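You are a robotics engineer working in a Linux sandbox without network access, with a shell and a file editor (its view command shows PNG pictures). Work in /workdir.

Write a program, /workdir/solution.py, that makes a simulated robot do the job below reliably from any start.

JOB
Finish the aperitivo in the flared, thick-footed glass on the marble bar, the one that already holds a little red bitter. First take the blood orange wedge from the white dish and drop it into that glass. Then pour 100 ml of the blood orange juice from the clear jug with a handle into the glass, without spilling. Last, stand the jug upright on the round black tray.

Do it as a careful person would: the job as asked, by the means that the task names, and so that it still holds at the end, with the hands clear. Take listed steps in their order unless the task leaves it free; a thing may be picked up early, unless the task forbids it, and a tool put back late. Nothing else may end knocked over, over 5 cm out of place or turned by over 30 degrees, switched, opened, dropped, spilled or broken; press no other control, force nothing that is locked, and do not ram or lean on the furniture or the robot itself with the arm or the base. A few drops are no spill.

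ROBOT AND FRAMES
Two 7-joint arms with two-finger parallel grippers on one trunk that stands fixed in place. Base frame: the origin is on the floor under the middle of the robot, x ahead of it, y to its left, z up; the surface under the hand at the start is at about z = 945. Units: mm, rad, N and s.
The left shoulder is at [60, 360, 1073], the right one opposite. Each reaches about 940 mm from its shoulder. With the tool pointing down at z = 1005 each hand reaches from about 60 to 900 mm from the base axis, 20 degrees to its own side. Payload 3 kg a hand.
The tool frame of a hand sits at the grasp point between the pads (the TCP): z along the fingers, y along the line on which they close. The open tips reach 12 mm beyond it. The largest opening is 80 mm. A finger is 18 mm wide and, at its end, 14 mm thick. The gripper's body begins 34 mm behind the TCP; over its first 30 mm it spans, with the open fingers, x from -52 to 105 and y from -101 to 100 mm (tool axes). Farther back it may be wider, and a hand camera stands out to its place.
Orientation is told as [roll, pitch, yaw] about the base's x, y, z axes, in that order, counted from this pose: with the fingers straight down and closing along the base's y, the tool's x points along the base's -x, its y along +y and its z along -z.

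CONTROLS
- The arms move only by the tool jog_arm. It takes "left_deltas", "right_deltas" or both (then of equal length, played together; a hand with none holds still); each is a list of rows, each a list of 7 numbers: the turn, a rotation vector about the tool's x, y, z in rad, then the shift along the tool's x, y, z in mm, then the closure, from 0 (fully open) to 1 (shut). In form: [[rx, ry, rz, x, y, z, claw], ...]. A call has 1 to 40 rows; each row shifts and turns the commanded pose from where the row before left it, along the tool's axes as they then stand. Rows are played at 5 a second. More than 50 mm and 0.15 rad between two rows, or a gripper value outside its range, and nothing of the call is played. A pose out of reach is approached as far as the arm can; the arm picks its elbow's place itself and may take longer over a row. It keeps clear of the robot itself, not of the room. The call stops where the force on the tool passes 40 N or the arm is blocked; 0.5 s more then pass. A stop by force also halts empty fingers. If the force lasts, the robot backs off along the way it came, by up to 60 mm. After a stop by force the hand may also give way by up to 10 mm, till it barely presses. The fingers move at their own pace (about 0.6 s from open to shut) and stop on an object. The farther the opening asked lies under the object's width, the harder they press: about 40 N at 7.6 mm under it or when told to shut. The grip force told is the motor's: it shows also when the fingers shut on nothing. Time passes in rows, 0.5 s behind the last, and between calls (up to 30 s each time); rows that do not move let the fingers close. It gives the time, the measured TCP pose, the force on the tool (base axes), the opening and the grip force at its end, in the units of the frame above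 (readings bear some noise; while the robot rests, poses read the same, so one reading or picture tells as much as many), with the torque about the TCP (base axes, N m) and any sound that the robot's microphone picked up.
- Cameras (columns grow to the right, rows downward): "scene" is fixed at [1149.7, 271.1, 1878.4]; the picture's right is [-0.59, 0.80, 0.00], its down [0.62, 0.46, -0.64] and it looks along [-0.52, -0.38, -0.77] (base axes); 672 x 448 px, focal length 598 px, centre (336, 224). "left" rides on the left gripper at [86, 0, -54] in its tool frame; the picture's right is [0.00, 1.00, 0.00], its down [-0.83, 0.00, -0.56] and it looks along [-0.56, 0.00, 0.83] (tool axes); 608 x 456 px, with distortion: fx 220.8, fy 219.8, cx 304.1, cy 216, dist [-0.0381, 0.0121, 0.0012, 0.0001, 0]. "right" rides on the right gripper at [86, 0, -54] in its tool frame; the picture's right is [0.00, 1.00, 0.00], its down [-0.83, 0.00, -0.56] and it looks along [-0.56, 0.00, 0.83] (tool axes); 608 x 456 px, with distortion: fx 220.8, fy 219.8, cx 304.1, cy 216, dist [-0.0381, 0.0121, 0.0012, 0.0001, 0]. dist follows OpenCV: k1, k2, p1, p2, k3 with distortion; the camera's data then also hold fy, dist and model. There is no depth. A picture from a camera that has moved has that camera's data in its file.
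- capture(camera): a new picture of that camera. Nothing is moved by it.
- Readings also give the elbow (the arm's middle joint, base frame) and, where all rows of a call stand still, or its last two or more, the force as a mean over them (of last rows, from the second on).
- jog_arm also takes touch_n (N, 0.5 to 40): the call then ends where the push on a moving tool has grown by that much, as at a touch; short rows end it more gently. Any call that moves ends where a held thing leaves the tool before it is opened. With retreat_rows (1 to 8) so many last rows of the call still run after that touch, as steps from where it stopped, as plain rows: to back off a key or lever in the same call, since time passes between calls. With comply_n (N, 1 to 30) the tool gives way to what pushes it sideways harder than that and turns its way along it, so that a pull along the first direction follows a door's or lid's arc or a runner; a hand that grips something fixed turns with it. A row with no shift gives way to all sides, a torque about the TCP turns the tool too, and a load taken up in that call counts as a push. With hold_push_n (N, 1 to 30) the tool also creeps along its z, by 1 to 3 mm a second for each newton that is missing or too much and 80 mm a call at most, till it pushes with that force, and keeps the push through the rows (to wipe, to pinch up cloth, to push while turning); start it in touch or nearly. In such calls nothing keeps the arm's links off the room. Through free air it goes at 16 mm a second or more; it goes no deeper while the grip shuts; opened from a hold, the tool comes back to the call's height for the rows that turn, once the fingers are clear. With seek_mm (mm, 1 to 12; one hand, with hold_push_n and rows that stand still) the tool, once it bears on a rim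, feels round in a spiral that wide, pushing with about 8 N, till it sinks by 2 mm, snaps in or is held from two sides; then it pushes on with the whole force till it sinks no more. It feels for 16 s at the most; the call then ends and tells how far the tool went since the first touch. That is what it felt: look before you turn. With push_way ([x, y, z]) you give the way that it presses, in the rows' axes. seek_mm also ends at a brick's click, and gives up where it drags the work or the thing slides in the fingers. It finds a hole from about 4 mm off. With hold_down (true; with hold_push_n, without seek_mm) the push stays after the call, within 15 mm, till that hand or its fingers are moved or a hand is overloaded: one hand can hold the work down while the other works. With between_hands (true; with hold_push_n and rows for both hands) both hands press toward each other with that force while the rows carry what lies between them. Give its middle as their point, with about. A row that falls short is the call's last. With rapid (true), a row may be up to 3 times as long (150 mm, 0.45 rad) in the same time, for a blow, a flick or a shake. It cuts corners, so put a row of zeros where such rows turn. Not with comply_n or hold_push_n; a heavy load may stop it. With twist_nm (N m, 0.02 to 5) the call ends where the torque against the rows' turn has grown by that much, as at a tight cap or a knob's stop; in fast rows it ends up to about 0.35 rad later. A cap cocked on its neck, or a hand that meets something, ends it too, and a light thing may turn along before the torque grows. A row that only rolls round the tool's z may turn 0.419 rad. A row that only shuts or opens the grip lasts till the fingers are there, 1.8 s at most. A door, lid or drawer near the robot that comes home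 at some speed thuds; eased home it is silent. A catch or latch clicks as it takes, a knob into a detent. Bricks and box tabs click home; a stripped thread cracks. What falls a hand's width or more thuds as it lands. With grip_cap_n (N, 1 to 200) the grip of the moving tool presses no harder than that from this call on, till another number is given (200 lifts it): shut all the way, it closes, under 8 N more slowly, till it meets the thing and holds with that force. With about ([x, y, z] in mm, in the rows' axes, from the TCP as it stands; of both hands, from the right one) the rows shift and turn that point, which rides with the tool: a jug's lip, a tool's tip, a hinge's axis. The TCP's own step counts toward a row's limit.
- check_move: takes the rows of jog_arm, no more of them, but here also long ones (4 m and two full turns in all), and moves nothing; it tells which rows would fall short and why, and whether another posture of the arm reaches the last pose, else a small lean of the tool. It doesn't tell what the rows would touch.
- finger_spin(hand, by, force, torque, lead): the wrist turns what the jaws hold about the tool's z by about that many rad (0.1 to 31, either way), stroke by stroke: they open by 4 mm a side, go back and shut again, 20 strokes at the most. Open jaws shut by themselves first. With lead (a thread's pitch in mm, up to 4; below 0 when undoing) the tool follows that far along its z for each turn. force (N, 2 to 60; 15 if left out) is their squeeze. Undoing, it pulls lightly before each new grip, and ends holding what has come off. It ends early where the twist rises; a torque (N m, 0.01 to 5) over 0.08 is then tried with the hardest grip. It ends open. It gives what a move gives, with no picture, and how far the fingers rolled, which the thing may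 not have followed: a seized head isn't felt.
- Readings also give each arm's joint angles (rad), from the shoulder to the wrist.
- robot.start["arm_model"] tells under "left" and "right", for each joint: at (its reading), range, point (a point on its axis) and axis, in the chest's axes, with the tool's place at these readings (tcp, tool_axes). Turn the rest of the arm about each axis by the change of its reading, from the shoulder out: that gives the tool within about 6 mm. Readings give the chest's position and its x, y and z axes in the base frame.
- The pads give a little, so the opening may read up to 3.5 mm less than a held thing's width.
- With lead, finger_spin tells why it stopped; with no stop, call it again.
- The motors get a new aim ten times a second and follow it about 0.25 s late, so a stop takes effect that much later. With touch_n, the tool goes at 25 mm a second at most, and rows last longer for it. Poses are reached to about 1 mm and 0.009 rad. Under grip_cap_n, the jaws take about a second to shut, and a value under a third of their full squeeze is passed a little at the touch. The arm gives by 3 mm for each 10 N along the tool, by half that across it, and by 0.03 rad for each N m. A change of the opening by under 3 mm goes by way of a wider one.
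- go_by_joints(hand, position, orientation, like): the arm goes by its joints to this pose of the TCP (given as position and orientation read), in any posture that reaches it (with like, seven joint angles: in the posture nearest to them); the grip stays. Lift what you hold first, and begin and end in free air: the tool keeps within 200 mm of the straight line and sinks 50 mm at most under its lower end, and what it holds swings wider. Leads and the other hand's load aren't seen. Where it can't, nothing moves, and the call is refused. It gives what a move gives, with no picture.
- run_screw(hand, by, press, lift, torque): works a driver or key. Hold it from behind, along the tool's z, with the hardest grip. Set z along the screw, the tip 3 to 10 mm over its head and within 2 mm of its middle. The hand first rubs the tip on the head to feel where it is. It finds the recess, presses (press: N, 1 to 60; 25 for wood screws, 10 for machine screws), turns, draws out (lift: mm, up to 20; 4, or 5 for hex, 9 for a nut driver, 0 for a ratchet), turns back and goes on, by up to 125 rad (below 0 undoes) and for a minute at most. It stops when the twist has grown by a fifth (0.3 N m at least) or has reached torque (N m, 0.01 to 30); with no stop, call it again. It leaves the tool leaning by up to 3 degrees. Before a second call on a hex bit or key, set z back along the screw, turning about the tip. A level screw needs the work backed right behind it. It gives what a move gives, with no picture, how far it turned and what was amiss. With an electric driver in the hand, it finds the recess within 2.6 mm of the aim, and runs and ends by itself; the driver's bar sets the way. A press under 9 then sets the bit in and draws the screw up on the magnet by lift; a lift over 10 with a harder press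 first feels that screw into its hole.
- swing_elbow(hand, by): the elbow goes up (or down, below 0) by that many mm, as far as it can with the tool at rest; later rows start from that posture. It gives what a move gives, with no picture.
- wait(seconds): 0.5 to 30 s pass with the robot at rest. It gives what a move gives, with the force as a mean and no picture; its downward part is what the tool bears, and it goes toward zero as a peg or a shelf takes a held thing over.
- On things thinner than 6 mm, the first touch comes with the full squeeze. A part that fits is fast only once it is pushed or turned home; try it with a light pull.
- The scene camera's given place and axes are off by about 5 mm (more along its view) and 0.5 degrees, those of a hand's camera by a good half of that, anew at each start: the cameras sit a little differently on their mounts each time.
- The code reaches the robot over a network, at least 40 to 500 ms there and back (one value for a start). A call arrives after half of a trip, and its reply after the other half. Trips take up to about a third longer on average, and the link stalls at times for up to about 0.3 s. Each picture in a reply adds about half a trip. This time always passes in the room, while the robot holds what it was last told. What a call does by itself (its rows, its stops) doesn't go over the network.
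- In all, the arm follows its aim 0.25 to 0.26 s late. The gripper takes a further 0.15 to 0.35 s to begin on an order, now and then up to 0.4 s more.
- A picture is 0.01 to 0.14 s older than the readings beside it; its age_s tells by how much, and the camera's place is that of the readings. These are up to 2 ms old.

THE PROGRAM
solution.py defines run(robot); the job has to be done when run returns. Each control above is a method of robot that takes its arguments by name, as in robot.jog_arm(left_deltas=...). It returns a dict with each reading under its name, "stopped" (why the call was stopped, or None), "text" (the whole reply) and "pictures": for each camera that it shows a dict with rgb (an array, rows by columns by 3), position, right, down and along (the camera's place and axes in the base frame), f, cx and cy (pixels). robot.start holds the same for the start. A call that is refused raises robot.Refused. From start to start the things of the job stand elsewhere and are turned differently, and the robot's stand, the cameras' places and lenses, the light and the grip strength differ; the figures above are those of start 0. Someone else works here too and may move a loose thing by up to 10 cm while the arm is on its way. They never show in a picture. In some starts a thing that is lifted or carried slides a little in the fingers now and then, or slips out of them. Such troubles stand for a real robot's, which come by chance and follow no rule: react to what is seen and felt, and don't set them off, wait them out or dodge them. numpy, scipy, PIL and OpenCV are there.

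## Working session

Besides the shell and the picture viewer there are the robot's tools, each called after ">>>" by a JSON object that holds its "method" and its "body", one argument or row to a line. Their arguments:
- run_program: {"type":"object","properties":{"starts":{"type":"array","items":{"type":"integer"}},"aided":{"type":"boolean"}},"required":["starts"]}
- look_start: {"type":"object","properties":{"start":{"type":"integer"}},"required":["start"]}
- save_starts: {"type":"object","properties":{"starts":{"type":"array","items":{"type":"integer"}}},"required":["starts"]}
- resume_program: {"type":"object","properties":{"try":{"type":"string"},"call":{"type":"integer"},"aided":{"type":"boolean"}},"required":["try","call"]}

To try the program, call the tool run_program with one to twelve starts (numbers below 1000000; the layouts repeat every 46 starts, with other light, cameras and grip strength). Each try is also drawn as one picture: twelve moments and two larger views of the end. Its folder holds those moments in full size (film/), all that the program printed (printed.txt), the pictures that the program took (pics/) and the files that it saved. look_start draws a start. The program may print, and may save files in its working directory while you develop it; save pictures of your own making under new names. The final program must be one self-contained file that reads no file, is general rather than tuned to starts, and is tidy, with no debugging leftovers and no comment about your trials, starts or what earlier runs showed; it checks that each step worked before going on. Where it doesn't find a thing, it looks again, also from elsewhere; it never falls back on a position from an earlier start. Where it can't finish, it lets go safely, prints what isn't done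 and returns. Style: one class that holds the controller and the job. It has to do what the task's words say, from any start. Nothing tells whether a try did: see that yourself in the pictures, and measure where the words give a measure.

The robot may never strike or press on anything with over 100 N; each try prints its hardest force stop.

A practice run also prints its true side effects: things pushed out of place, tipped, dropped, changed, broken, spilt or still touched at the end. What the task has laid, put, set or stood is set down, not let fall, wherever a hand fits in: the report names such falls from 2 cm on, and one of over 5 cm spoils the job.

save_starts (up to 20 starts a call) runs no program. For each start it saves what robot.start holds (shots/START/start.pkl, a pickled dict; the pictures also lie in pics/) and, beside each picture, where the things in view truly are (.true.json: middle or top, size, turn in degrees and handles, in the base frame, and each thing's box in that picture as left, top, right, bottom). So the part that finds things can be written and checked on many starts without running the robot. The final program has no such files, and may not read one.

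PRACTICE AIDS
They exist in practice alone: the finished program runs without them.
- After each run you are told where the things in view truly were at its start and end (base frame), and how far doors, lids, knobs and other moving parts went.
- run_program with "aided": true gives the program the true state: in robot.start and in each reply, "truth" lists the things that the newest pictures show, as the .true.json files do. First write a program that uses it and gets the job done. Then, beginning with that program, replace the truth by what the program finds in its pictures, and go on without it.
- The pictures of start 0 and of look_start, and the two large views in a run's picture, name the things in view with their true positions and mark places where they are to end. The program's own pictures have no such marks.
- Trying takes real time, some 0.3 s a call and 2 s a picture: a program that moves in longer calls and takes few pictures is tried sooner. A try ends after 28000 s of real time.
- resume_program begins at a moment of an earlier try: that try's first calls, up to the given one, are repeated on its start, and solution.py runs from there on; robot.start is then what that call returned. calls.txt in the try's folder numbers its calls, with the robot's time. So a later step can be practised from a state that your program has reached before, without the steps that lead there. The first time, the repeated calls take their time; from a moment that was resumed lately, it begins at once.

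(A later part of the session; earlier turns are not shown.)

>>> {"method": "run_program", "body": {
  "starts": [2,4,6,7,9,12,13,16,18,24,36,44],
  "aided": true
}}

```text
start 2: the program ran to its end; ended at 385 s after 124 calls; force stops 0; side effects: none; picture: runs/021_start2/film.png
truly, at the start (base frame, mm): blood orange wedge middle [677.0, 346.0, 966.0], turned -90.0 degrees; rocks glass middle [938.0, 71.0, 1014.0], turned -118.0 degrees; juice jug middle [606.0, 79.0, 1020.0], turned 50.0 degrees; round tray middle [553.0, -372.0, 957.0], turned -110.0 degrees; garnish dish middle [660.0, 346.0, 957.0], turned -90.0 degrees; jigger middle [580.0, 546.0, 986.0], turned -90.0 degrees
truly, at the end (base frame, mm): rocks glass middle [938.0, 71.0, 1014.0], turned -118.0 degrees; juice jug middle [534.0, -356.0, 1024.0], turned -26.0 degrees; round tray middle [553.0, -372.0, 957.0], turned -110.0 degrees
one | [ 0.  0.  0. -0.  0.  0.] 12.2
159 #18 watch right | 0.15 12.2
159 #19 locate_glass [ 940.5   69.  1072. ] | (0.52, [ 940.5   69.  1072. ]) 12.2
     truth off [ 0  0 -1] tilt 0.1 yaw 0
159 #20 fit_jug (0.16, <[ 770.4  -13.1 1099. ] 26.3>) | [0.  0.  0.  0.  0.1 0. ] 12.2
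159 #20 see_hold 3.06 | [0.  0.  0.  0.  0.1 0. ] 12.2
161 #21 locate_glass [ 942.5   68.  1072. ] | (0.53, [ 942.5   68.  1072. ]) 12.2
217 #21 weigh_jug 8.44 | None 12.5
     truth off [1 0 1] tilt -1.6 yaw 0
217 #22 fit_jug (0.17, <[ 816.6    3.2 1056.4] 26.0>) | [0. 0. 0. 0. 0. 0.] 12.5
217 #22 see_hold 1.84 | [0. 0. 0. 0. 0. 0.] 12.5
217 #23 locate_glass None | (0.36, [ 912.5  -50.  1072. ]) 12.5
274 #23 weigh_jug 8.11 | None 12.5
33 ml are poured.
   dash sag=1.84 amount=0.48 rows=8 top=63.54 run=0.33 brim=58.39
     truth off [1 1 2] tilt -2.0 yaw 0
274 #24 fit_jug (0.17, <[ 816.7    2.7 1055.4] 25.9>) | [0. 0. 0. 0. 0. 0.] 12.5
274 #24 see_hold 0.47 | [0. 0. 0. 0. 0. 0.] 12.5
274 #25 locate_glass None | (0.35, [1001.5  176.  1072. ]) 12.5
333 #25 weigh_jug 7.35 | None 12.5
109 ml are poured.
   dash sag=0.47 amount=0.66 rows=12 top=67.82 run=0.76 brim=59.70
     truth off [-1  1 -1] tilt 0.9 yaw 1
339 #28 see_tray True | (1.58, [ 556. -367.  969.], ((0.48, [ 559. -366.  969.]), (0.95, [ 555. -369.  969.]), (0.08, [ 644. -253.  969.]))) 12.5
     truth off [-1  1 -1] tilt 0.9 yaw 1
339 #29 fit_jug (0.14, <[ 779.   -15.2 1013.7] 26.4>) | [0. 0. 0. 0. 0. 0.] 12.5
339 #29 see_hold 1.96 | [0. 0. 0. 0. 0. 0.] 12.5
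     truth off [-1  1 -1] tilt 0.7 yaw 0
348 #30 fit_jug (0.19, <[ 555.3 -365.8  992.5] -26.0>) | [0. 0. 0. 0. 0. 0.] 12.6
348 #30 see_hold 2.46 | [0. 0. 0. 0. 0. 0.] 12.6
     truth off [0 1 0] tilt 0.5 yaw 0
348 #33 see_tray True | (1.60, [ 557. -368.  969.], ((0.48, [ 561. -366.  969.]), (0.75, [ 554. -369.  969.]), (0.23, [ 553. -371.  969.]))) 12.6
355 STOP left stopped in row 18 (left hand): the force on the tool changed by as much as was asked; the  <[ 500.2 -340.5 1078.8] 174.1> goal <[ 501.9 -341.2 1069.6] 174.3>
366 #33 stand_on_tray None | (stopped in row 18 (left hand): the force on the tool changed by as muc, -0.82) 
385 #38 find_tray [ 556. -368.  945.] | 0.86 
385 #38 find_jug [ 556. -368.  945.] | 0.56 
385 #38 locate_glass [ 935.5   59.  1072. ] | (0.64, [ 935.5   59.  1072. ]) 
385 #38 locate_glass [ 936.5   69.  1072. ] | (0.77, [ 936.5   69.  1072. ]) 
385 #38 find_glass [ 936.   64. 1072.] | (0.77, [ 936.5   69.  1072. ]) 
The aperitivo is finished.

start 4: the program ran to its end; ended at 401 s after 124 calls; force stops 0; side effects: none; picture: runs/021_start4/film.png
truly, at the start (base frame, mm): blood orange wedge middle [488.0, 260.0, 966.0], turned -90.0 degrees; rocks glass middle [888.0, 71.0, 1014.0], turned -118.0 degrees; juice jug middle [713.0, 74.0, 1020.0], turned -90.0 degrees; round tray middle [621.0, -300.0, 957.0], turned 14.0 degrees; garnish dish middle [472.0, 260.0, 957.0], turned -90.0 degrees; jigger middle [392.0, 460.0, 986.0], turned -90.0 degrees
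truly, at the end (base frame, mm): rocks glass middle [888.0, 71.0, 1014.0], turned -118.0 degrees; juice jug middle [597.0, -292.0, 1024.0], turned -20.0 degrees; round tray middle [621.0, -300.0, 957.0], turned 14.0 degrees; jigger middle [392.0, 460.0, 986.0], turned -90.0 degrees
 0.43 12.1
167 #19 locate_glass [ 885.5   72.  1072. ] | (0.83, [ 885.5   72.  1072. ]) 12.1
     truth off [ 0 -1  1] tilt -0.1 yaw 0
167 #20 fit_jug (0.15, <[ 835.9  -97.  1102. ] 72.5>) | [0. 0. 0. 0. 0. 0.] 12.1
167 #20 see_hold 0.99 | [0. 0. 0. 0. 0. 0.] 12.1
170 #21 locate_glass [ 885.5   72.  1072. ] | (0.83, [ 885.5   72.  1072. ]) 12.1
226 #21 weigh_jug 8.39 | None 11.6
     truth off [ 0 -1  1] tilt -1.2 yaw 4
226 #22 fit_jug (0.13, <[ 847.8  -60.7 1058.5] 72.8>) | [0. 0. 0. 0. 0. 0.] 11.6
226 #22 see_hold 0.12 | [0. 0. 0. 0. 0. 0.] 11.6
226 #23 locate_glass [ 885.5   72.  1072. ] | (0.67, [ 885.5   72.  1072. ]) 11.6
284 #23 weigh_jug 8.00 | None 11.6
40 ml are poured.
   dash sag=0.12 amount=0.48 rows=8 top=63.54 run=0.40 brim=57.80
     truth off [-1 -1  0] tilt -0.3 yaw 4
284 #24 fit_jug (0.14, <[ 847.6  -62.6 1059. ] 72.7>) | [ 0.  0.  0. -0.  0.  0.] 11.6
284 #24 see_hold 0.12 | [ 0.  0.  0. -0.  0.  0.] 11.6
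284 #25 locate_glass [ 886.5   71.  1072. ] | (0.65, [ 886.5   71.  1072. ]) 11.6
343 #25 weigh_jug 7.35 | None 11.6
104 ml are poured.
   dash sag=0.12 amount=0.59 rows=10 top=67.26 run=0.65 brim=59.85
     truth off [-1  0  1] tilt -0.4 yaw 4
349 #28 see_tray True | (1.09, [ 618. -298.  969.], ((0.67, [ 623. -310.  969.]), (0.05, [ 697. -229.  969.]), (0.46, [ 614. -289.  969.]))) 11.6
     truth off [-1  0  1] tilt -0.4 yaw 4
349 #29 fit_jug (0.12, <[ 836.6  -98.5 1016.2] 72.8>) | [0. 0. 0. 0. 0. 0.] 11.6
349 #29 see_hold 0.00 | [0. 0. 0. 0. 0. 0.] 11.6
     truth off [-1 -1 -1] tilt 1.7 yaw 3
360 #30 fit_jug (0.14, <[ 616.4 -302.3  997.1] -23.3>) | [ 0.  0.  0. -0.  0.  0.] 11.7
360 #30 see_hold 1.10 | [ 0.  0.  0. -0.  0.  0.] 11.7
     truth off [0 0 0] tilt 0.3 yaw 3
360 #33 see_tray True | (1.23, [ 624. -301.  969.], ((0.75, [ 622. -306.  969.]), (0.23, [ 621. -305.  969.]), (0.33, [ 617. -274.  969.]))) 11.7
367 STOP right stopped in row 18 (right hand): the force on the tool changed by as much as was asked; the <[ 563.9 -274.8 1079.2] 176.8> goal <[ 564.2 -273.9 1069.8] 176.6>
379 #33 stand_on_tray None | (stopped in row 18 (right hand): the force on the tool changed by as mu, -0.59) 
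401 #38 find_tray [ 620. -300.  945.] | 0.83 
401 #38 find_jug [ 620. -304.  945.] | 0.52 
401 #38 locate_glass [ 886.5   69.  1072. ] | (0.75, [ 886.5   69.  1072. ]) 
401 #38 locate_glass [ 887.5   69.  1072. ] | (0.77, [ 887.5   69.  1072. ]) 
401 #38 find_glass [ 887.   69. 1072.] | (0.77, [ 887.5   69.  1072. ]) 
The aperitivo is finished.

start 6: the program ran to its end; ended at 353 s after 109 calls; force stops 0; side effects: none; picture: runs/021_start6/film.png
truly, at the start (base frame, mm): blood orange wedge middle [668.0, 210.0, 966.0], turned -90.0 degrees; rocks glass middle [888.0, 21.0, 1014.0], turned -118.0 degrees; juice jug middle [661.0, -79.0, 1020.0], turned -105.0 degrees; round tray middle [477.0, -423.0, 957.0], turned -130.0 degrees; garnish dish middle [652.0, 210.0, 957.0], turned -90.0 degrees; jigger middle [572.0, 410.0, 986.0], turned -90.0 degrees
truly, at the end (base frame, mm): rocks glass middle [888.0, 21.0, 1014.0], turned -118.0 degrees; juice jug middle [497.0, -413.0, 1024.0], turned -161.0 degrees; round tray middle [477.0, -423.0, 957.0], turned -130.0 degrees
0. -0.  0.  0.] 12.1
114 #15 watch left | 0.10 12.1
114 #16 locate_glass None | (0.24, [ 872.  134. 1072.]) 12.1
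116 #17 locate_glass [ 886.   25. 1072.] | (0.54, [ 886.   25. 1072.]) 12.1
     truth off [-1  1  0] tilt 0.9 yaw 0
119 #18 fit_jug (0.16, <[ 778.6  164.8 1102.5] -50.1>) | [0. 0. 0. 0. 0. 0.] 12.1
119 #18 see_hold 0.99 | [0. 0. 0. 0. 0. 0.] 12.1
121 #19 locate_glass None | (0.44, [ 887.   24. 1072.]) 12.1
176 #19 weigh_jug 8.45 | None 12.0
     truth off [-1  0  0] tilt -0.0 yaw 1
176 #20 fit_jug (0.16, <[ 800.9  135.8 1058.5] -50.2>) | [0. 0. 0. 0. 0. 0.] 12.0
176 #20 see_hold 0.32 | [0. 0. 0. 0. 0. 0.] 12.0
176 #21 locate_glass None | (0.29, [ 797.  -95. 1072.]) 12.0
234 #21 weigh_jug 7.88 | None 12.0
57 ml are poured.
   dash sag=0.32 amount=0.48 rows=8 top=63.54 run=0.57 brim=56.55
     truth off [-1 -1  0] tilt -0.3 yaw 0
234 #22 fit_jug (0.16, <[ 799.2  135.7 1061.1] -50.5>) | [0. 0. 0. 0. 0. 0.] 12.0
234 #22 see_hold 0.03 | [0. 0. 0. 0. 0. 0.] 12.0
234 #23 locate_glass None | (0.25, [ 849.  142. 1072.]) 12.0
292 #23 weigh_jug 7.38 | None 12.0
106 ml are poured.
   dash sag=0.03 amount=0.42 rows=7 top=66.02 run=0.50 brim=59.44
     truth off [-1  0 -1] tilt 0.0 yaw -3
298 #26 see_tray True | (1.27, [ 474. -420.  969.], ((0.94, [ 475. -426.  969.]), (0.00, [ 360. -536.  969.]), (0.28, [ 471. -394.  969.]))) 12.1
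     truth off [-1  0 -1] tilt 0.0 yaw -3
298 #27 fit_jug (0.14, <[ 774.2  163.9 1017.7] -50.2>) | [0. 0. 0. 0. 0. 0.] 12.1
298 #27 see_hold 0.50 | [0. 0. 0. 0. 0. 0.] 12.1
     truth off [-2  1 -1] tilt 2.5 yaw -5
311 #28 fit_jug (0.14, <[ 477.4 -423.3  996.7] -158.0>) | [0. 0. 0. 0. 0. 0.] 12.0
311 #28 see_hold 0.74 | [0. 0. 0. 0. 0. 0.] 12.0
     truth off [-1  1 -1] tilt 2.2 yaw -5
311 #31 see_tray True | (1.08, [ 478. -425.  969.], ((0.68, [ 474. -427.  969.]), (0.23, [ 474. -431.  969.]), (0.19, [ 475. -396.  969.]))) 12.0
317 STOP right stopped in row 16 (right hand): the force on the tool changed by as much as was asked; the <[ 530.3 -396.7 1080.3] 2.5> goal <[ 529.  -397.6 1069.8] 2.2>
330 #31 stand_on_tray None | (stopped in row 16 (right hand): the force on the tool changed by as mu, 0.51) 
353 #36 find_tray [ 480. -416.  945.] | 0.79 
353 #36 find_jug [ 476. -420.  945.] | 0.58 
353 #36 locate_glass [ 882.   16. 1072.] | (0.71, [ 882.   16. 1072.]) 
353 #36 locate_glass [ 887.   21. 1072.] | (0.71, [ 887.   21. 1072.]) 
353 #36 find_glass [ 884.5   18.5 1072. ] | (0.71, [ 887.   21. 1072.]) 
The aperitivo is finished.

start 7: the program ran to its end; ended at 394 s after 124 calls; force stops 0; side effects: none; picture: runs/021_start7/film.png
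truly, at the start (base frame, mm): blood orange wedge middle [577.0, 220.0, 966.0], turned -90.0 degrees; rocks glass middle [838.0, -29.0, 1014.0], turned -118.0 degrees; juice jug middle [679.0, 0.0, 1020.0], turned -141.0 degrees; round tray middle [497.0, -434.0, 957.0], turned -89.0 degrees; garnish dish middle [560.0, 220.0, 957.0], turned -90.0 degrees; jigger middle [480.0, 420.0, 986.0], turned -90.0 degrees
truly, at the end (base frame, mm): rocks glass middle [838.0, -29.0, 1014.0], turned -118.0 degrees; juice jug middle [480.0, -419.0, 1024.0], turned -40.0 degrees; round tray middle [497.0, -434.0, 957.0], turned -89.0 degrees; jigger middle [480.0, 420.0, 986.0], turned -90.0 degrees
. ]) 12.0
     truth off [-3  0 -1] tilt -0.1 yaw 0
165 #20 fit_jug (0.11, <[ 738.4 -182.1 1100.8] 52.6>) | [ 0.   0.   0.  -0.1  0.   0. ] 12.0
165 #20 see_hold 0.29 | [ 0.   0.   0.  -0.1  0.   0. ] 12.0
168 #21 locate_glass [ 839.5  -32.  1072. ] | (0.58, [ 839.5  -32.  1072. ]) 12.0
223 #21 weigh_jug 8.41 | None 11.9
     truth off [-2  2  1] tilt 0.2 yaw 0
223 #22 fit_jug (0.11, <[ 757.9 -150.  1058.6] 52.9>) | [ 0.   0.   0.  -0.1 -0.   0. ] 11.9
223 #22 see_hold -0.18 | [ 0.   0.   0.  -0.1 -0.   0. ] 11.9
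223 #23 locate_glass None | (0.50, [ 840.5  -31.  1072. ]) 11.9
281 #23 weigh_jug 7.93 | None 11.9
48 ml are poured.
   dash sag=-0.18 amount=0.48 rows=8 top=63.54 run=0.48 brim=57.16
     truth off [-2 -1  0] tilt -0.0 yaw 0
281 #24 fit_jug (0.13, <[ 762.3 -155.3 1060.3] 52.7>) | [ 0.   0.   0.  -0.1 -0.   0. ] 11.9
281 #24 see_hold -0.18 | [ 0.   0.   0.  -0.1 -0.   0. ] 11.9
281 #25 locate_glass [ 841.5  -33.  1072. ] | (0.54, [ 841.5  -33.  1072. ]) 11.9
340 #25 weigh_jug 7.41 | None 11.9
101 ml are poured.
   dash sag=-0.18 amount=0.51 rows=9 top=66.59 run=0.52 brim=59.96
     truth off [-3  1  0] tilt -0.1 yaw 0
346 #28 see_tray True | (0.71, [ 498. -438.  969.], ((0.40, [ 498. -443.  969.]), (0.04, [ 581. -383.  969.]), (0.26, [ 491. -415.  969.]))) 11.9
     truth off [-3  1  0] tilt -0.1 yaw 0
346 #29 fit_jug (0.13, <[ 735.7 -184.1 1015.6] 52.8>) | [ 0.   0.   0.  -0.2  0.   0. ] 11.9
346 #29 see_hold 0.24 | [ 0.   0.   0.  -0.2  0.   0. ] 11.9
     truth off [-2  2  0] tilt 2.4 yaw 0
355 #30 fit_jug (0.18, <[ 490.  -438.9  993.4] -40.4>) | [ 0.   0.   0.  -0.1  0.   0. ] 12.0
355 #30 see_hold 1.15 | [ 0.   0.   0.  -0.1  0.   0. ] 12.0
     truth off [-2  1  1] tilt 0.4 yaw 0
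355 #33 see_tray True | (0.99, [ 500. -438.  969.], ((0.46, [ 505. -435.  969.]), (0.23, [ 497. -443.  969.]), (0.25, [ 492. -415.  969.]))) 12.0
362 STOP right stopped in row 17 (right hand): the force on the tool changed by as much as was asked; the <[ 448.6 -400.8 1079.2] 158.5> goal <[ 450.6 -401.9 1069.6] 159.0>
374 #33 stand_on_tray None | (stopped in row 17 (right hand): the force on the tool changed by as mu, -0.41) 
394 #38 find_tray [ 504. -428.  945.] | 0.79 
394 #38 find_jug [ 504. -436.  945.] | 0.58 
394 #38 locate_glass [ 843.5  -27.  1072. ] | (0.76, [ 843.5  -27.  1072. ]) 
394 #38 locate_glass [ 842.5  -29.  1072. ] | (0.70, [ 842.5  -29.  1072. ]) 
394 #38 find_glass [ 843.  -28. 1072.] | (0.70, [ 842.5  -29.  1072. ]) 
The aperitivo is finished.

start 9: the program ran to its end; ended at 743 s after 258 calls; force stops 0; side effects: none; picture: runs/021_start9/film.png
truly, at the start (base frame, mm): blood orange wedge middle [626.0, 445.0, 966.0], turned -90.0 degrees; rocks glass middle [888.0, 71.0, 1014.0], turned -118.0 degrees; juice jug middle [555.0, 242.0, 1020.0], turned 120.0 degrees; round tray middle [607.0, -109.0, 957.0], turned 92.0 degrees
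truly, at the end (base frame, mm): rocks glass middle [888.0, 71.0, 1014.0], turned -118.0 degrees; juice jug middle [528.0, 255.0, 1020.0], turned 0.0 degrees; round tray middle [607.0, -109.0, 957.0], turned 92.0 degrees
#52 locate_glass [ 921.  105. 1072.] | (0.61, [ 921.  105. 1072.]) 
560 #52 locate_glass [ 896.   68. 1072.] | (0.69, [ 896.   68. 1072.]) 
560 #52 find_glass [ 908.5   86.5 1072. ] | (0.69, [ 896.   68. 1072.]) 
563 #53 locate_jug <[552.  256.5 945. ] 5.0> | (1.07, 1.15) 
568 #54 locate_jug <[549. 255. 945.] 5.0> | (1.08, 1.17) 
572 #54 plan_jug (left, -1, [-0.7 -0.4  1.4  2.2 -1.   1.7  0.5], None) | 0.54 
586 #55 fit_jug (0.16, <[546.7 254.6 947.2] 5.0>) | [-3.9 -0.9  2.2  0.   0.   0. ] 
594 #56 fit_jug (0.16, <[552.8 258.3 943.7] 5.0>) | [ 2.5  2.3 -1.3  0.   0.   0. ] 
     truth off [ 0 -1 -2] tilt 1.8 yaw -1
602 #57 fit_jug (0.17, <[ 494.5  252.4 1021. ] 4.8>) | [0. 0. 0. 0. 0. 0.] 12.2
602 #57 see_hold 1.52 | [0. 0. 0. 0. 0. 0.] 12.2
602 #57 take_jug None | [0. 0. 0. 0. 0. 0.] 12.2
613 #57 watch right | 0.31 12.1
613 #58 locate_glass [ 891.5  117.5 1072. ] | (0.72, [ 891.5  117.5 1072. ]) 12.1
Set back: the glass is no longer where it was.
629 STOP left stopped in row 11 (left hand): the force on the tool changed by as much as was asked; the  <[ 494.7  250.4 1077.4] 164.5> goal <[ 493.6  250.6 1069.8] 164.7>
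641 #58 let_go None | None 
663 #63 find_tray [ 608. -112.  945.] | 0.84 
663 #63 find_jug [552. 256. 945.] | 0.72 
663 #63 locate_glass [ 890.5   70.5 1072. ] | (0.62, [ 890.5   70.5 1072. ]) 
663 #63 locate_glass [ 896.5   68.5 1072. ] | (0.66, [ 896.5   68.5 1072. ]) 
663 #63 find_glass [ 893.5   69.5 1072. ] | (0.66, [ 896.5   68.5 1072. ]) 
666 #64 locate_jug <[554.5 255.5 945. ] 4.0> | (1.07, 1.14) 
671 #65 locate_jug <[551.5 253.5 945. ] 4.0> | (1.07, 1.17) 
674 #65 plan_jug (left, -1, [-0.7 -0.4  1.4  2.2 -1.   1.7  0.5], None) | 0.61 
690 #66 fit_jug (0.16, <[549.2 253.7 947.4] 4.0>) | [-3.9 -0.5  2.4  0.   0.   0. ] 
696 #67 fit_jug (0.16, <[554.9 258.2 942.5] 4.0>) | [ 2.1  3.6 -2.5  0.   0.   0. ] 
     truth off [-2  0 -1] tilt 1.3 yaw 0
704 #68 fit_jug (0.17, <[ 495.3  255.8 1018.9] 4.0>) | [0. 0. 0. 0. 0. 0.] 12.3
704 #68 see_hold 1.03 | [0. 0. 0. 0. 0. 0.] 12.3
704 #68 take_jug None | [0. 0. 0. 0. 0. 0.] 12.3
715 #68 watch right | 0.35 12.2
715 #69 locate_glass [ 887.5  113.5 1072. ] | (0.60, [ 887.5  113.5 1072. ]) 12.2
Set back: the glass is no longer where it was.
730 STOP left stopped in row 12 (left hand): the force on the tool changed by as much as was asked; the  <[ 494.4  252.3 1076.1] 164.3> goal <[ 494.8  251.4 1069.8] 164.4>
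742 #69 let_go None | None 
Not done: 100 ml of juice into the glass; the jug onto the tray.

start 12: the program ran to its end; ended at 349 s after 106 calls; force stops 0; side effects: none; picture: runs/021_start12/film.png
truly, at the start (base frame, mm): blood orange wedge middle [626.0, 293.0, 966.0], turned -90.0 degrees; rocks glass middle [888.0, 21.0, 1014.0], turned -118.0 degrees; juice jug middle [505.0, 75.0, 1020.0], turned 68.0 degrees; round tray middle [479.0, -436.0, 957.0], turned 138.0 degrees; garnish dish middle [610.0, 293.0, 957.0], turned -90.0 degrees
truly, at the end (base frame, mm): rocks glass middle [888.0, 21.0, 1014.0], turned -118.0 degrees; juice jug middle [452.0, -438.0, 1024.0], turned 21.0 degrees; round tray middle [479.0, -436.0, 957.0], turned 138.0 degrees
.] 12.5
113 #15 watch left | 0.20 12.5
113 #16 locate_glass [ 891.5   19.  1072. ] | (0.53, [ 891.5   19.  1072. ]) 12.5
     truth off [-1 -1  0] tilt 0.1 yaw 0
113 #17 fit_jug (0.15, <[ 723.1   86.1 1099.9] -20.6>) | [0. 0. 0. 0. 0. 0.] 12.5
113 #17 see_hold 2.14 | [0. 0. 0. 0. 0. 0.] 12.5
116 #18 locate_glass [ 890.5   18.  1072. ] | (0.53, [ 890.5   18.  1072. ]) 12.5
171 #18 weigh_jug 8.43 | None 12.3
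     truth off [ 1 -2  1] tilt -1.0 yaw 0
171 #19 fit_jug (0.14, <[ 757.3   63.8 1058. ] -20.8>) | [ 0.  0.  0. -0.  0.  0.] 12.3
171 #19 see_hold 1.28 | [ 0.  0.  0. -0.  0.  0.] 12.3
171 #20 locate_glass None | (0.31, [ 877.5  126.  1072. ]) 12.3
230 #20 weigh_jug 8.12 | None 12.3
31 ml are poured.
   dash sag=1.28 amount=0.48 rows=8 top=63.54 run=0.31 brim=58.51
     truth off [ 0 -1  0] tilt -1.0 yaw 0
230 #21 fit_jug (0.15, <[ 759.2   67.3 1057.6] -20.7>) | [ 0.  0.  0. -0.  0.  0.] 12.3
230 #21 see_hold 0.62 | [ 0.  0.  0. -0.  0.  0.] 12.3
230 #22 locate_glass None | (0.31, [ 879.5  100.  1072. ]) 12.3
289 #22 weigh_jug 7.29 | None 12.3
114 ml are poured.
   dash sag=0.62 amount=0.68 rows=12 top=67.95 run=0.84 brim=59.37
     truth off [-1 -1 -1] tilt 1.2 yaw 0
294 #25 see_tray True | (1.20, [ 473. -426.  969.], ((0.85, [ 471. -429.  969.]), (0.00, [ 360. -552.  969.]), (0.25, [ 474. -420.  969.]))) 12.8
     truth off [-1 -1 -1] tilt 1.2 yaw 0
294 #26 fit_jug (0.15, <[ 720.8   82.8 1015.3] -20.4>) | [0. 0. 0. 0. 0. 0.] 12.8
294 #26 see_hold 1.96 | [0. 0. 0. 0. 0. 0.] 12.8
     truth off [-1 -2 -1] tilt 1.2 yaw 0
308 #27 fit_jug (0.14, <[ 471.5 -429.8  999.2] 20.8>) | [0. 0. 0. 0. 0. 0.] 12.9
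308 #27 see_hold 2.58 | [0. 0. 0. 0. 0. 0.] 12.9
     truth off [-1 -2  0] tilt 0.5 yaw 0
308 #30 see_tray True | (1.33, [ 476. -429.  969.], ((0.78, [ 473. -434.  969.]), (0.22, [ 476. -432.  969.]), (0.25, [ 470. -411.  969.]))) 12.9
315 STOP right stopped in row 20 (right hand): the force on the tool changed by as much as was asked; the <[ 417.9 -449.9 1079.2] -179.0> goal <[ 417.9 -447.1 1069.7] -178.9>
327 #30 stand_on_tray None | (stopped in row 20 (right hand): the force on the tool changed by as mu, -0.46) 
349 #35 find_tray [ 484. -432.  945.] | 0.83 
349 #35 find_jug [ 476. -432.  945.] | 0.62 
349 #35 locate_glass [ 892.5   21.  1072. ] | (0.65, [ 892.5   21.  1072. ]) 
349 #35 locate_glass [ 896.5   21.  1072. ] | (0.71, [ 896.5   21.  1072. ]) 
349 #35 find_glass [ 894.5   21.  1072. ] | (0.71, [ 896.5   21.  1072. ]) 
The aperitivo is finished.

start 13: the program ran to its end; ended at 967 s after 273 calls; force stops 0; side effects: none; picture: runs/021_start13/film.png
truly, at the start (base frame, mm): blood orange wedge middle [627.0, 79.0, 966.0], turned -90.0 degrees; rocks glass middle [888.0, 71.0, 1014.0], turned -118.0 degrees; juice jug middle [472.0, -104.0, 1020.0], turned -47.0 degrees; round tray middle [570.0, -481.0, 957.0], turned -90.0 degrees
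truly, at the end (base frame, mm): rocks glass middle [888.0, 71.0, 1014.0], turned -118.0 degrees; juice jug middle [545.0, -485.0, 1024.0], turned -15.0 degrees; round tray middle [570.0, -481.0, 957.0], turned -90.0 degrees
 | 0.41 12.1
724 #58 locate_glass [ 893.5   74.  1072. ] | (0.82, [ 893.5   74.  1072. ]) 12.1
     truth off [1 0 1] tilt -0.9 yaw 0
724 #59 fit_jug (0.21, <[ 888.4 -104.3 1101.5] 87.4>) | [0. 0. 0. 0. 0. 0.] 12.1
724 #59 see_hold 1.22 | [0. 0. 0. 0. 0. 0.] 12.1
727 #60 locate_glass [ 894.5   74.  1072. ] | (0.83, [ 894.5   74.  1072. ]) 12.1
784 #60 weigh_jug 8.44 | None 12.0
     truth off [0 1 0] tilt -0.9 yaw 0
784 #61 fit_jug (0.22, <[ 888.8  -72.3 1060.9] 87.1>) | [0. 0. 0. 0. 0. 0.] 12.0
784 #61 see_hold 0.41 | [0. 0. 0. 0. 0. 0.] 12.0
784 #62 locate_glass [ 894.5   74.  1072. ] | (0.74, [ 894.5   74.  1072. ]) 12.0
844 #62 weigh_jug 7.97 | None 12.0
47 ml are poured.
   dash sag=0.41 amount=0.48 rows=8 top=63.54 run=0.47 brim=57.27
     truth off [-1  0 -1] tilt -0.2 yaw 0
844 #63 fit_jug (0.21, <[ 887.2  -74.8 1061.8] 87.3>) | [0. 0. 0. 0. 0. 0.] 12.0
844 #63 see_hold 0.41 | [0. 0. 0. 0. 0. 0.] 12.0
844 #64 locate_glass [ 894.5   74.  1072. ] | (0.71, [ 894.5   74.  1072. ]) 12.0
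904 #64 weigh_jug 7.42 | None 12.0
102 ml are poured.
   dash sag=0.41 amount=0.52 rows=9 top=66.72 run=0.55 brim=59.91
     truth off [-2  0  0] tilt -0.1 yaw 0
910 #67 see_tray True | (1.09, [ 567. -491.  969.], ((0.89, [ 571. -497.  969.]), (0.00, [ 452. -604.  969.]), (0.21, [ 546. -453.  969.]))) 12.0
     truth off [-2  0  0] tilt -0.1 yaw 0
910 #68 fit_jug (0.20, <[ 887.3 -112.4 1018.3] 87.2>) | [ 0.  0.  0. -0.  0.  0.] 12.0
910 #68 see_hold 1.10 | [ 0.  0.  0. -0.  0.  0.] 12.0
     truth off [-1  1  0] tilt 0.6 yaw 0
924 #69 fit_jug (0.20, <[ 563.1 -487.4  993.5] -14.6>) | [ 0.  0.  0. -0.  0.  0.] 12.1
924 #69 see_hold 1.52 | [ 0.  0.  0. -0.  0.  0.] 12.1
     truth off [0 1 0] tilt 0.1 yaw 0
924 #72 see_tray True | (1.34, [ 566. -483.  969.], ((0.82, [ 564. -489.  969.]), (0.21, [ 563. -478.  969.]), (0.27, [ 554. -462.  969.]))) 12.1
932 STOP right stopped in row 18 (right hand): the force on the tool changed by as much as was asked; the <[ 508.9 -477.3 1078.8] -175.0> goal <[ 509.8 -476.5 1069.7] -174.9>
946 #72 stand_on_tray None | (stopped in row 18 (right hand): the force on the tool changed by as mu, -0.87) 
967 #77 find_tray [ 572. -484.  945.] | 0.77 
967 #77 find_jug [ 568. -500.  945.] | 0.50 
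967 #77 locate_glass [ 896.5   79.  1072. ] | (0.59, [ 896.5   79.  1072. ]) 
967 #77 locate_glass [ 894.5   74.  1072. ] | (0.72, [ 894.5   74.  1072. ]) 
967 #77 find_glass [ 895.5   76.5 1072. ] | (0.72, [ 894.5   74.  1072. ]) 
The aperitivo is finished.

start 16: the program ran to its end; ended at 448 s after 132 calls; force stops 0; side effects: none; picture: runs/021_start16/film.png
truly, at the start (base frame, mm): blood orange wedge middle [564.0, 160.0, 966.0], turned -90.0 degrees; rocks glass middle [888.0, -29.0, 1014.0], turned -118.0 degrees; juice jug middle [600.0, -18.0, 1020.0], turned 129.0 degrees; round tray middle [484.0, -470.0, 957.0], turned 140.0 degrees
truly, at the end (base frame, mm): rocks glass middle [888.0, -29.0, 1014.0], turned -118.0 degrees; juice jug middle [462.0, -482.0, 1024.0], turned 14.0 degrees; round tray middle [484.0, -470.0, 957.0], turned 140.0 degrees; jigger middle [468.0, 360.0, 986.0], turned -90.0 degrees
84, [ 892.  -30. 1072.]) 12.0
222 #21 weigh_jug 8.46 | None 11.9
     truth off [1 1 1] tilt -1.2 yaw -1
222 #22 fit_jug (0.14, <[ 756.1   -5.7 1058.3] -8.4>) | [0. 0. 0. 0. 0. 0.] 11.9
222 #22 see_hold -0.00 | [0. 0. 0. 0. 0. 0.] 11.9
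222 #23 locate_glass [ 894.  -30. 1072.] | (0.60, [ 894.  -30. 1072.]) 11.9
280 #23 weigh_jug 7.85 | None 11.9
61 ml are poured.
   dash sag=-0.00 amount=0.48 rows=8 top=63.54 run=0.61 brim=56.30
     truth off [ 0  1 -1] tilt 0.6 yaw 0
280 #24 fit_jug (0.14, <[ 753.4   -7.1 1060.1] -8.5>) | [0. 0. 0. 0. 0. 0.] 11.9
280 #24 see_hold 0.29 | [0. 0. 0. 0. 0. 0.] 11.9
280 #25 locate_glass [ 895.  -31. 1072.] | (0.55, [ 895.  -31. 1072.]) 11.9
338 #25 weigh_jug 7.54 | None 11.9
92 ml are poured.
   dash sag=0.29 amount=0.38 rows=6 top=65.82 run=0.31 brim=60.60
     truth off [0 1 0] tilt -0.5 yaw -1
338 #26 fit_jug (0.14, <[ 753.6   -7.7 1060. ] -8.6>) | [0. 0. 0. 0. 0. 0.] 11.9
338 #26 see_hold 0.32 | [0. 0. 0. 0. 0. 0.] 11.9
338 #27 locate_glass [ 894.  -30. 1072.] | (0.56, [ 894.  -30. 1072.]) 11.9
394 #27 weigh_jug 7.45 | None 11.9
101 ml are poured.
   dash sag=0.32 amount=0.07 rows=4 top=65.36 run=0.09 brim=62.24
     truth off [-1  1 -1] tilt 0.5 yaw -2
400 #30 see_tray True | (0.76, [ 486. -477.  969.], ((0.58, [ 485. -482.  969.]), (0.00, [ 368. -588.  969.]), (0.20, [ 468. -432.  969.]))) 11.9
     truth off [-1  1 -1] tilt 0.5 yaw -2
400 #31 fit_jug (0.13, <[ 715.8   -2.2 1016.3] -8.4>) | [0. 0. 0. 0. 0. 0.] 11.9
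400 #31 see_hold 0.85 | [0. 0. 0. 0. 0. 0.] 11.9
     truth off [-1  0 -1] tilt 1.3 yaw -1
412 #32 fit_jug (0.13, <[ 481.9 -474.3  997.3] 14.5>) | [0. 0. 0. 0. 0. 0.] 12.0
412 #32 see_hold 1.61 | [0. 0. 0. 0. 0. 0.] 12.0
     truth off [0 0 0] tilt -0.5 yaw -1
412 #35 see_tray True | (1.14, [ 484. -476.  969.], ((0.71, [ 485. -481.  969.]), (0.23, [ 490. -465.  969.]), (0.22, [ 468. -432.  969.]))) 12.0
418 STOP right stopped in row 18 (right hand): the force on the tool changed by as much as was asked; the <[ 427.9 -491.1 1079.1] 174.4> goal <[ 429.5 -490.9 1069.8] 174.6>
429 #35 stand_on_tray None | (stopped in row 18 (right hand): the force on the tool changed by as mu, -0.70) 
448 #40 find_tray [ 488. -468.  945.] | 0.80 
448 #40 find_jug [ 488. -488.  945.] | 0.49 
448 #40 locate_glass [ 891.  -28. 1072.] | (0.72, [ 891.  -28. 1072.]) 
448 #40 locate_glass [ 894.  -29. 1072.] | (0.71, [ 894.  -29. 1072.]) 
448 #40 find_glass [ 892.5  -28.5 1072. ] | (0.71, [ 894.  -29. 1072.]) 
The aperitivo is finished.

start 18: the program ran to its end; ended at 401 s after 124 calls; force stops 0; side effects: none; picture: runs/021_start18/film.png
truly, at the start (base frame, mm): blood orange wedge middle [539.0, 210.0, 966.0], turned -90.0 degrees; rocks glass middle [838.0, 21.0, 1014.0], turned -118.0 degrees; juice jug middle [458.0, -74.0, 1020.0], turned -165.0 degrees; round tray middle [446.0, -377.0, 957.0], turned 10.0 degrees; garnish dish middle [523.0, 210.0, 957.0], turned -90.0 degrees
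truly, at the end (base frame, mm): rocks glass middle [838.0, 21.0, 1014.0], turned -118.0 degrees; juice jug middle [425.0, -364.0, 1024.0], turned -27.0 degrees; round tray middle [446.0, -377.0, 957.0], turned 10.0 degrees; jigger middle [443.0, 410.0, 986.0], turned -90.0 degrees
 #18 watch right | 0.30 12.3
164 #19 locate_glass [ 837.    24.5 1072. ] | (0.85, [ 837.    24.5 1072. ]) 12.3
     truth off [1 0 0] tilt -1.1 yaw 0
164 #20 fit_jug (0.16, <[ 651.7    2.5 1098.7] 6.5>) | [0. 0. 0. 0. 0. 0.] 12.3
164 #20 see_hold 2.11 | [0. 0. 0. 0. 0. 0.] 12.3
167 #21 locate_glass [ 837.    24.5 1072. ] | (0.83, [ 837.    24.5 1072. ]) 12.3
223 #21 weigh_jug 8.42 | None 12.0
     truth off [2 0 1] tilt -2.0 yaw 5
223 #22 fit_jug (0.16, <[ 696.7   10.9 1055.1] 6.0>) | [0. 0. 0. 0. 0. 0.] 12.0
223 #22 see_hold 0.18 | [0. 0. 0. 0. 0. 0.] 12.0
223 #23 locate_glass [ 840.    24.5 1072. ] | (0.57, [ 840.    24.5 1072. ]) 12.0
282 #23 weigh_jug 8.01 | None 12.0
41 ml are poured.
   dash sag=0.18 amount=0.48 rows=8 top=63.54 run=0.41 brim=57.72
     truth off [ 0 -1  0] tilt 0.0 yaw 5
282 #24 fit_jug (0.17, <[ 696.1    8.  1057.2] 6.5>) | [ 0.  0.  0.  0. -0.  0.] 12.0
282 #24 see_hold -0.12 | [ 0.  0.  0.  0. -0.  0.] 12.0
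282 #25 locate_glass [ 840.    24.5 1072. ] | (0.54, [ 840.    24.5 1072. ]) 12.0
341 #25 weigh_jug 7.30 | None 12.0
112 ml are poured.
   dash sag=-0.12 amount=0.58 rows=10 top=67.17 run=0.71 brim=59.35
     truth off [0 0 0] tilt 0.2 yaw 5
347 #28 see_tray True | (2.29, [ 446. -374.  969.], ((0.92, [ 447. -374.  969.]), (0.95, [ 444. -377.  969.]), (0.22, [ 447. -353.  969.]))) 12.0
     truth off [0 0 0] tilt 0.2 yaw 5
347 #29 fit_jug (0.15, <[ 659.6    5.9 1013. ] 6.4>) | [0. 0. 0. 0. 0. 0.] 12.0
347 #29 see_hold 0.00 | [0. 0. 0. 0. 0. 0.] 12.0
     truth off [-1 -1 -1] tilt 1.6 yaw 6
358 #30 fit_jug (0.17, <[ 442.8 -372.7  991.9] -32.0>) | [ 0.  0.  0. -0.  0.  0.] 12.0
358 #30 see_hold 1.22 | [ 0.  0.  0. -0.  0.  0.] 12.0
     truth off [1 0 1] tilt 0.4 yaw 6
358 #33 see_tray True | (1.98, [ 446. -373.  969.], ((0.82, [ 448. -373.  969.]), (0.78, [ 442. -379.  969.]), (0.22, [ 443. -369.  969.]))) 12.0
366 STOP left stopped in row 19 (left hand): the force on the tool changed by as much as was asked; the  <[ 394.2 -343.6 1078.9] 167.8> goal <[ 396.6 -343.8 1069.7] 167.6>
378 #33 stand_on_tray None | (stopped in row 19 (left hand): the force on the tool changed by as muc, -0.80) 
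401 #38 find_tray [ 448. -376.  945.] | 0.82 
401 #38 find_jug [ 448. -368.  945.] | 0.57 
401 #38 locate_glass [ 842.    25.5 1072. ] | (0.71, [ 842.    25.5 1072. ]) 
401 #38 locate_glass [ 840.    18.5 1072. ] | (0.72, [ 840.    18.5 1072. ]) 
401 #38 find_glass [ 841.   22. 1072.] | (0.72, [ 840.    18.5 1072. ]) 
The aperitivo is finished.

start 24: the program ran to its end; ended at 394 s after 124 calls; force stops 0; side effects: none; picture: runs/021_start24/film.png
truly, at the start (base frame, mm): blood orange wedge middle [626.0, 344.0, 966.0], turned -90.0 degrees; rocks glass middle [888.0, -29.0, 1014.0], turned -118.0 degrees; juice jug middle [627.0, 126.0, 1020.0], turned -7.0 degrees; round tray middle [546.0, -196.0, 957.0], turned -136.0 degrees; garnish dish middle [610.0, 344.0, 957.0], turned -90.0 degrees; jigger middle [530.0, 544.0, 986.0], turned -90.0 degrees
truly, at the end (base frame, mm): rocks glass middle [888.0, -29.0, 1014.0], turned -118.0 degrees; juice jug middle [532.0, -205.0, 1024.0], turned 23.0 degrees; round tray middle [546.0, -196.0, 957.0], turned -136.0 degrees

167 #19 locate_glass [ 888.  -27. 1072.] | (0.90, [ 888.  -27. 1072.]) 12.8
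     truth off [ 1  0 -2] tilt 2.6 yaw 1
167 #20 fit_jug (0.15, <[ 828.6 -203.6 1101.2] 65.9>) | [ 0.  0.  0. -0.  0.  0.] 12.8
167 #20 see_hold 2.58 | [ 0.  0.  0. -0.  0.  0.] 12.8
169 #21 locate_glass [ 888.  -27. 1072.] | (0.92, [ 888.  -27. 1072.]) 12.8
225 #21 weigh_jug 8.42 | None 12.7
     truth off [ 2 -1 -1] tilt 1.1 yaw 1
225 #22 fit_jug (0.16, <[ 831.2 -157.8 1059.4] 66.5>) | [ 0.  0.  0. -0.  0.  0.] 12.7
225 #22 see_hold 1.43 | [ 0.  0.  0. -0.  0.  0.] 12.7
225 #23 locate_glass [ 889.  -27. 1072.] | (0.80, [ 889.  -27. 1072.]) 12.7
283 #23 weigh_jug 7.98 | None 13.1
44 ml are poured.
   dash sag=1.43 amount=0.48 rows=8 top=63.54 run=0.44 brim=57.50
     truth off [ 2 -2 -1] tilt 0.6 yaw 1
283 #24 fit_jug (0.17, <[ 833.8 -156.4 1058.4] 66.2>) | [ 0.  0.  0. -0.  0.  0.] 13.1
283 #24 see_hold 0.00 | [ 0.  0.  0. -0.  0.  0.] 13.1
283 #25 locate_glass [ 889.  -27. 1072.] | (0.72, [ 889.  -27. 1072.]) 13.1
342 #25 weigh_jug 7.29 | None 13.3
113 ml are poured.
   dash sag=0.00 amount=0.55 rows=10 top=66.92 run=0.70 brim=59.17
     truth off [-1 -2 -3] tilt 4.8 yaw 1
347 #28 see_tray True | (1.11, [ 551. -199.  969.], ((0.47, [ 543. -201.  969.]), (0.04, [ 668. -254.  969.]), (0.55, [ 555. -196.  969.]))) 13.0
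     truth off [-1 -2 -3] tilt 4.8 yaw 1
347 #29 fit_jug (0.15, <[ 813.8 -200.4 1016.9] 66.2>) | [ 0.  0.  0. -0.  0.  0.] 13.0
347 #29 see_hold 2.70 | [ 0.  0.  0. -0.  0.  0.] 13.0
     truth off [-4 -2 -6] tilt 9.3 yaw 4
356 #30 fit_jug (0.14, <[ 541.5 -209.4  993. ] 17.8>) | [ 0.   0.   0.  -0.1  0.1  0. ] 14.4
356 #30 see_hold 7.75 | [ 0.   0.   0.  -0.1  0.1  0. ] 14.4
     truth off [ 1  0 -3] tilt 3.5 yaw 4
356 #33 see_tray True | (1.56, [ 552. -199.  969.], ((0.76, [ 553. -209.  969.]), (0.23, [ 546. -195.  969.]), (0.47, [ 556. -197.  969.]))) 14.4
362 STOP right stopped in row 17 (right hand): the force on the tool changed by as much as was asked; the <[ 494.4 -218.6 1081.4] -142.7> goal <[ 494.6 -219.  1069.3] -142.5>
373 #33 stand_on_tray None | (stopped in row 17 (right hand): the force on the tool changed by as mu, 2.10) 
394 #38 find_tray [ 548. -200.  945.] | 0.81 
394 #38 find_jug [ 552. -200.  945.] | 0.69 
394 #38 locate_glass [ 890.  -31. 1072.] | (0.78, [ 890.  -31. 1072.]) 
394 #38 locate_glass [ 886.  -24. 1072.] | (0.77, [ 886.  -24. 1072.]) 
394 #38 find_glass [ 888.   -27.5 1072. ] | (0.77, [ 886.  -24. 1072.]) 
The aperitivo is finished.

start 36: the program ran to its end; ended at 898 s after 317 calls; force stops 0; side effects: none; picture: runs/021_start36/film.png
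truly, at the start (base frame, mm): blood orange wedge middle [677.0, 400.0, 966.0], turned -90.0 degrees; rocks glass middle [938.0, 71.0, 1014.0], turned -118.0 degrees; juice jug middle [526.0, 137.0, 1020.0], turned 165.0 degrees; round tray middle [652.0, -363.0, 957.0], turned -79.0 degrees
truly, at the end (base frame, mm): rocks glass middle [938.0, 71.0, 1014.0], turned -118.0 degrees; juice jug middle [500.0, 151.0, 1020.0], turned -41.0 degrees; round tray middle [652.0, -363.0, 957.0], turned -79.0 degrees
s [ 941.   70. 1072.] | (0.55, [ 941.   70. 1072.]) 
731 #65 find_glass [ 941.   70. 1072.] | (0.55, [ 941.   70. 1072.]) 
735 #66 locate_jug <[514.  144.5 945. ] -11.5> | (1.02, 1.19) 
740 #67 locate_jug <[512.5 143.5 945. ] -11.5> | (1.02, 1.15) 
744 #67 plan_jug (left, 1, [-1.7  0.4  1.6  2.1  1.   1.8 -0.5], (0.65, right, [ 0.5  0.2  0.3  1.4 -0.1  1.5 -0.9], (<[ 492.6   84.2 1224. ] -81.5>, <[ 557.3  150.6 1129. ] -81.5>, <[ 557.3  150.6 1084. ] -81.5>, <[ 557.3  150.6 1096. ] -81.5>, <[ 557.7  141.8 1096. ] -92.8>, <[ 556.4  133.1 1096. ] -104.2>))) | 0.37 
765 STOP right stopped in row 5 (right hand): the force on the tool changed by as much as was asked; the  <[ 554.9  123.4 1086.9] -115.8> goal <[ 553.4  124.9 1081. ] -115.5>
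775 #68 shift_jug None | None 
779 #69 locate_jug <[517.2 141.5 945. ] -42.5> | (1.01, 1.19) 
784 #70 locate_jug <[516.2 140.5 945. ] -42.5> | (1.02, 1.06) 
787 #70 plan_jug (left, 1, [-1.6  0.4  1.6  2.1  1.   1.8 -0.5], (0.78, right, [ 0.5  0.2  0.3  1.4 -0.1  1.5 -0.4], (<[ 504.5   72.2 1224. ] -112.5>, <[ 557.8  124.  1129. ] -112.5>, <[ 557.8  124.  1084. ] -112.5>, <[ 557.8  124.  1096. ] -112.5>, <[ 556.8  121.8 1096. ] -115.6>, <[ 556.8  121.8 1084. ] -115.6>))) | 0.37 
805 STOP right stopped in row 5 (right hand): the force on the tool changed by as much as was asked; the  <[ 557.6  121.1 1087. ] -115.2> goal <[ 556.8  121.8 1081. ] -115.6>
813 #71 shift_jug None | None 
817 #72 locate_jug <[520.8 137.7 945. ] -42.5> | (1.00, 1.20) 
822 #73 locate_jug <[519.8 136.7 945. ] -42.5> | (1.02, 1.15) 
825 #73 plan_jug (left, 1, [-1.7  0.5  1.7  2.1  1.   1.7 -0.4], None) | 0.38 
839 #74 fit_jug (0.15, <[516.4 138.3 947.2] -42.5>) | [-3.7 -1.8  2.2  0.   0.   0. ] 
845 #75 fit_jug (0.13, <[515.9 136.2 946. ] -42.5>) | [-2.6 -3.7  1.   0.   0.   0. ] 
     truth off [-2  0 -1] tilt 1.3 yaw 0
852 #76 fit_jug (0.14, <[ 472.2  178.6 1024.2] -42.7>) | [0. 0. 0. 0. 0. 0.] 12.2
852 #76 see_hold 1.58 | [0. 0. 0. 0. 0. 0.] 12.2
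852 #76 take_jug None | [0. 0. 0. 0. 0. 0.] 12.2
864 #76 watch right | 0.10 12.2
864 #77 locate_glass None | (0.29, [ 887.  -23. 1072.]) 12.2
866 #78 locate_glass None | (0.45, [ 962.  103. 1072.]) 12.2
Set back: the glass is no longer where it was.
886 STOP left stopped in row 11 (left hand): the force on the tool changed by as much as was asked; the  <[ 476.7  176.6 1077.7] 157.2> goal <[ 476.6  176.8 1070. ] 157.5>
898 #78 let_go None | None 
Not done: 100 ml of juice into the glass; the jug onto the tray.

start 44: the program ran to its end; ended at 545 s after 220 calls; force stops 0; side effects: juice jug is still touched; picture: runs/021_start44/film.png
truly, at the start (base frame, mm): blood orange wedge middle [626.0, 40.0, 966.0], turned -90.0 degrees; rocks glass middle [888.0, 21.0, 1014.0], turned -118.0 degrees; juice jug middle [672.0, -125.0, 1020.0], turned 17.0 degrees; round tray middle [594.0, -463.0, 957.0], turned 87.0 degrees
truly, at the end (base frame, mm): blood orange wedge middle [877.0, 9.0, 1015.0], turned 124.0 degrees; rocks glass middle [888.0, 21.0, 1014.0], turned -118.0 degrees; juice jug middle [639.0, -127.0, 1039.0], turned -3.0 degrees; round tray middle [594.0, -463.0, 957.0], turned 87.0 degrees; garnish dish middle [610.0, 40.0, 957.0], turned -90.0 degrees; bar mat middle [892.0, 62.0, 951.0], turned -90.0 degrees; jigger middle [530.0, 240.0, 986.0], turned -90.0 degrees
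   25. 1072.] | (0.67, [ 883.   25. 1072.]) 
367 #43 find_glass [ 884.5   24.  1072. ] | (0.67, [ 883.   25. 1072.]) 
371 #44 locate_jug <[ 683.5 -118.5  945. ] 8.0> | (1.16, 1.12) 
375 #45 locate_jug <[ 684.5 -117.   945. ] 8.0> | (1.16, 1.14) 
380 #45 plan_jug (right, -1, [-1.5  0.8  1.8  2.2  1.1  0.7 -0.4], None) | 0.41 
395 #46 fit_jug (0.15, <[ 684.7 -121.5  945.3] 8.0>) | [ 0.2 -3.8  0.3  0.   0.   0. ] 
403 #47 fit_jug (0.12, <[ 684.3 -119.5  945.1] 8.0>) | [ 0.  -1.7  0.1  0.   0.   0. ] 
     truth off [-3 -6 -5] tilt 6.4 yaw -1
411 #48 fit_jug (0.11, <[ 612.8 -122.4 1023.8] 8.4>) | [0.  0.  0.  0.1 0.1 0. ] 13.3
411 #48 see_hold 5.41 | [0.  0.  0.  0.1 0.1 0. ] 13.3
411 #48 take_jug None | [0.  0.  0.  0.1 0.1 0. ] 13.3
421 #48 watch left | 0.22 13.3
421 #49 locate_glass None | (0.43, [ 887.5   26.  1072. ]) 13.3
424 #50 locate_glass None | (0.41, [ 887.5   25.  1072. ]) 13.3
Set back: the glass is no longer where it was.
440 STOP right stopped in row 8 (right hand): the force on the tool changed by as much as was asked; the  <[ 623.4 -126.6 1084.6] 168.1> goal <[ 624.8 -125.9 1069.2] 168.1>
453 #50 let_go None | None 
476 #55 find_tray [ 600. -460.  945.] | 0.83 
476 #55 find_jug [ 676. -132.  945.] | 0.75 
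476 #55 locate_glass [ 885.5   23.  1072. ] | (0.72, [ 885.5   23.  1072. ]) 
476 #55 locate_glass [ 882.5   24.  1072. ] | (0.63, [ 882.5   24.  1072. ]) 
476 #55 find_glass [ 884.    23.5 1072. ] | (0.63, [ 882.5   24.  1072. ]) 
481 #56 locate_jug <[ 675.5 -129.   945. ] -1.0> | (1.13, 1.10) 
484 #57 locate_jug <[ 676.5 -127.   945. ] -1.0> | (1.16, 1.13) 
489 #57 plan_jug (right, -1, [-0.7 -0.3  0.7  2.3  1.9  1.4 -0.6], None) | 0.40 
504 #58 fit_jug (0.16, <[ 677.  -132.6  945.2] -1.0>) | [ 1.1 -4.6  0.2  0.   0.   0. ] 
511 #59 fit_jug (0.15, <[ 679.9 -127.2  943.2] -1.0>) | [ 3.9  0.9 -1.8  0.   0.   0. ] 
     truth off [ 0 -1 -3] tilt 2.7 yaw -2
519 #60 fit_jug (0.15, <[ 616.  -125.8 1019. ] -1.0>) | [0. 0. 0. 0. 0. 0.] 12.4
519 #60 see_hold 2.83 | [0. 0. 0. 0. 0. 0.] 12.4
519 #60 take_jug None | [0. 0. 0. 0. 0. 0.] 12.4
528 #60 watch left | 0.22 15.7
528 #61 locate_glass None | (0.42, [ 887.    25.5 1072. ]) 15.7
531 #62 locate_glass None | (0.41, [ 887.    25.5 1072. ]) 15.7
Set back: the glass is no longer where it was.
545 STOP right the arm fell short <[ 616.4 -126.5 1106.9] 159.1> goal <[ 618.2 -127.8 1094.5] 159.0>
The hands can't get clear: the arm fell short.
Not done: 100 ml of juice into the glass; the jug onto the tray.
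```

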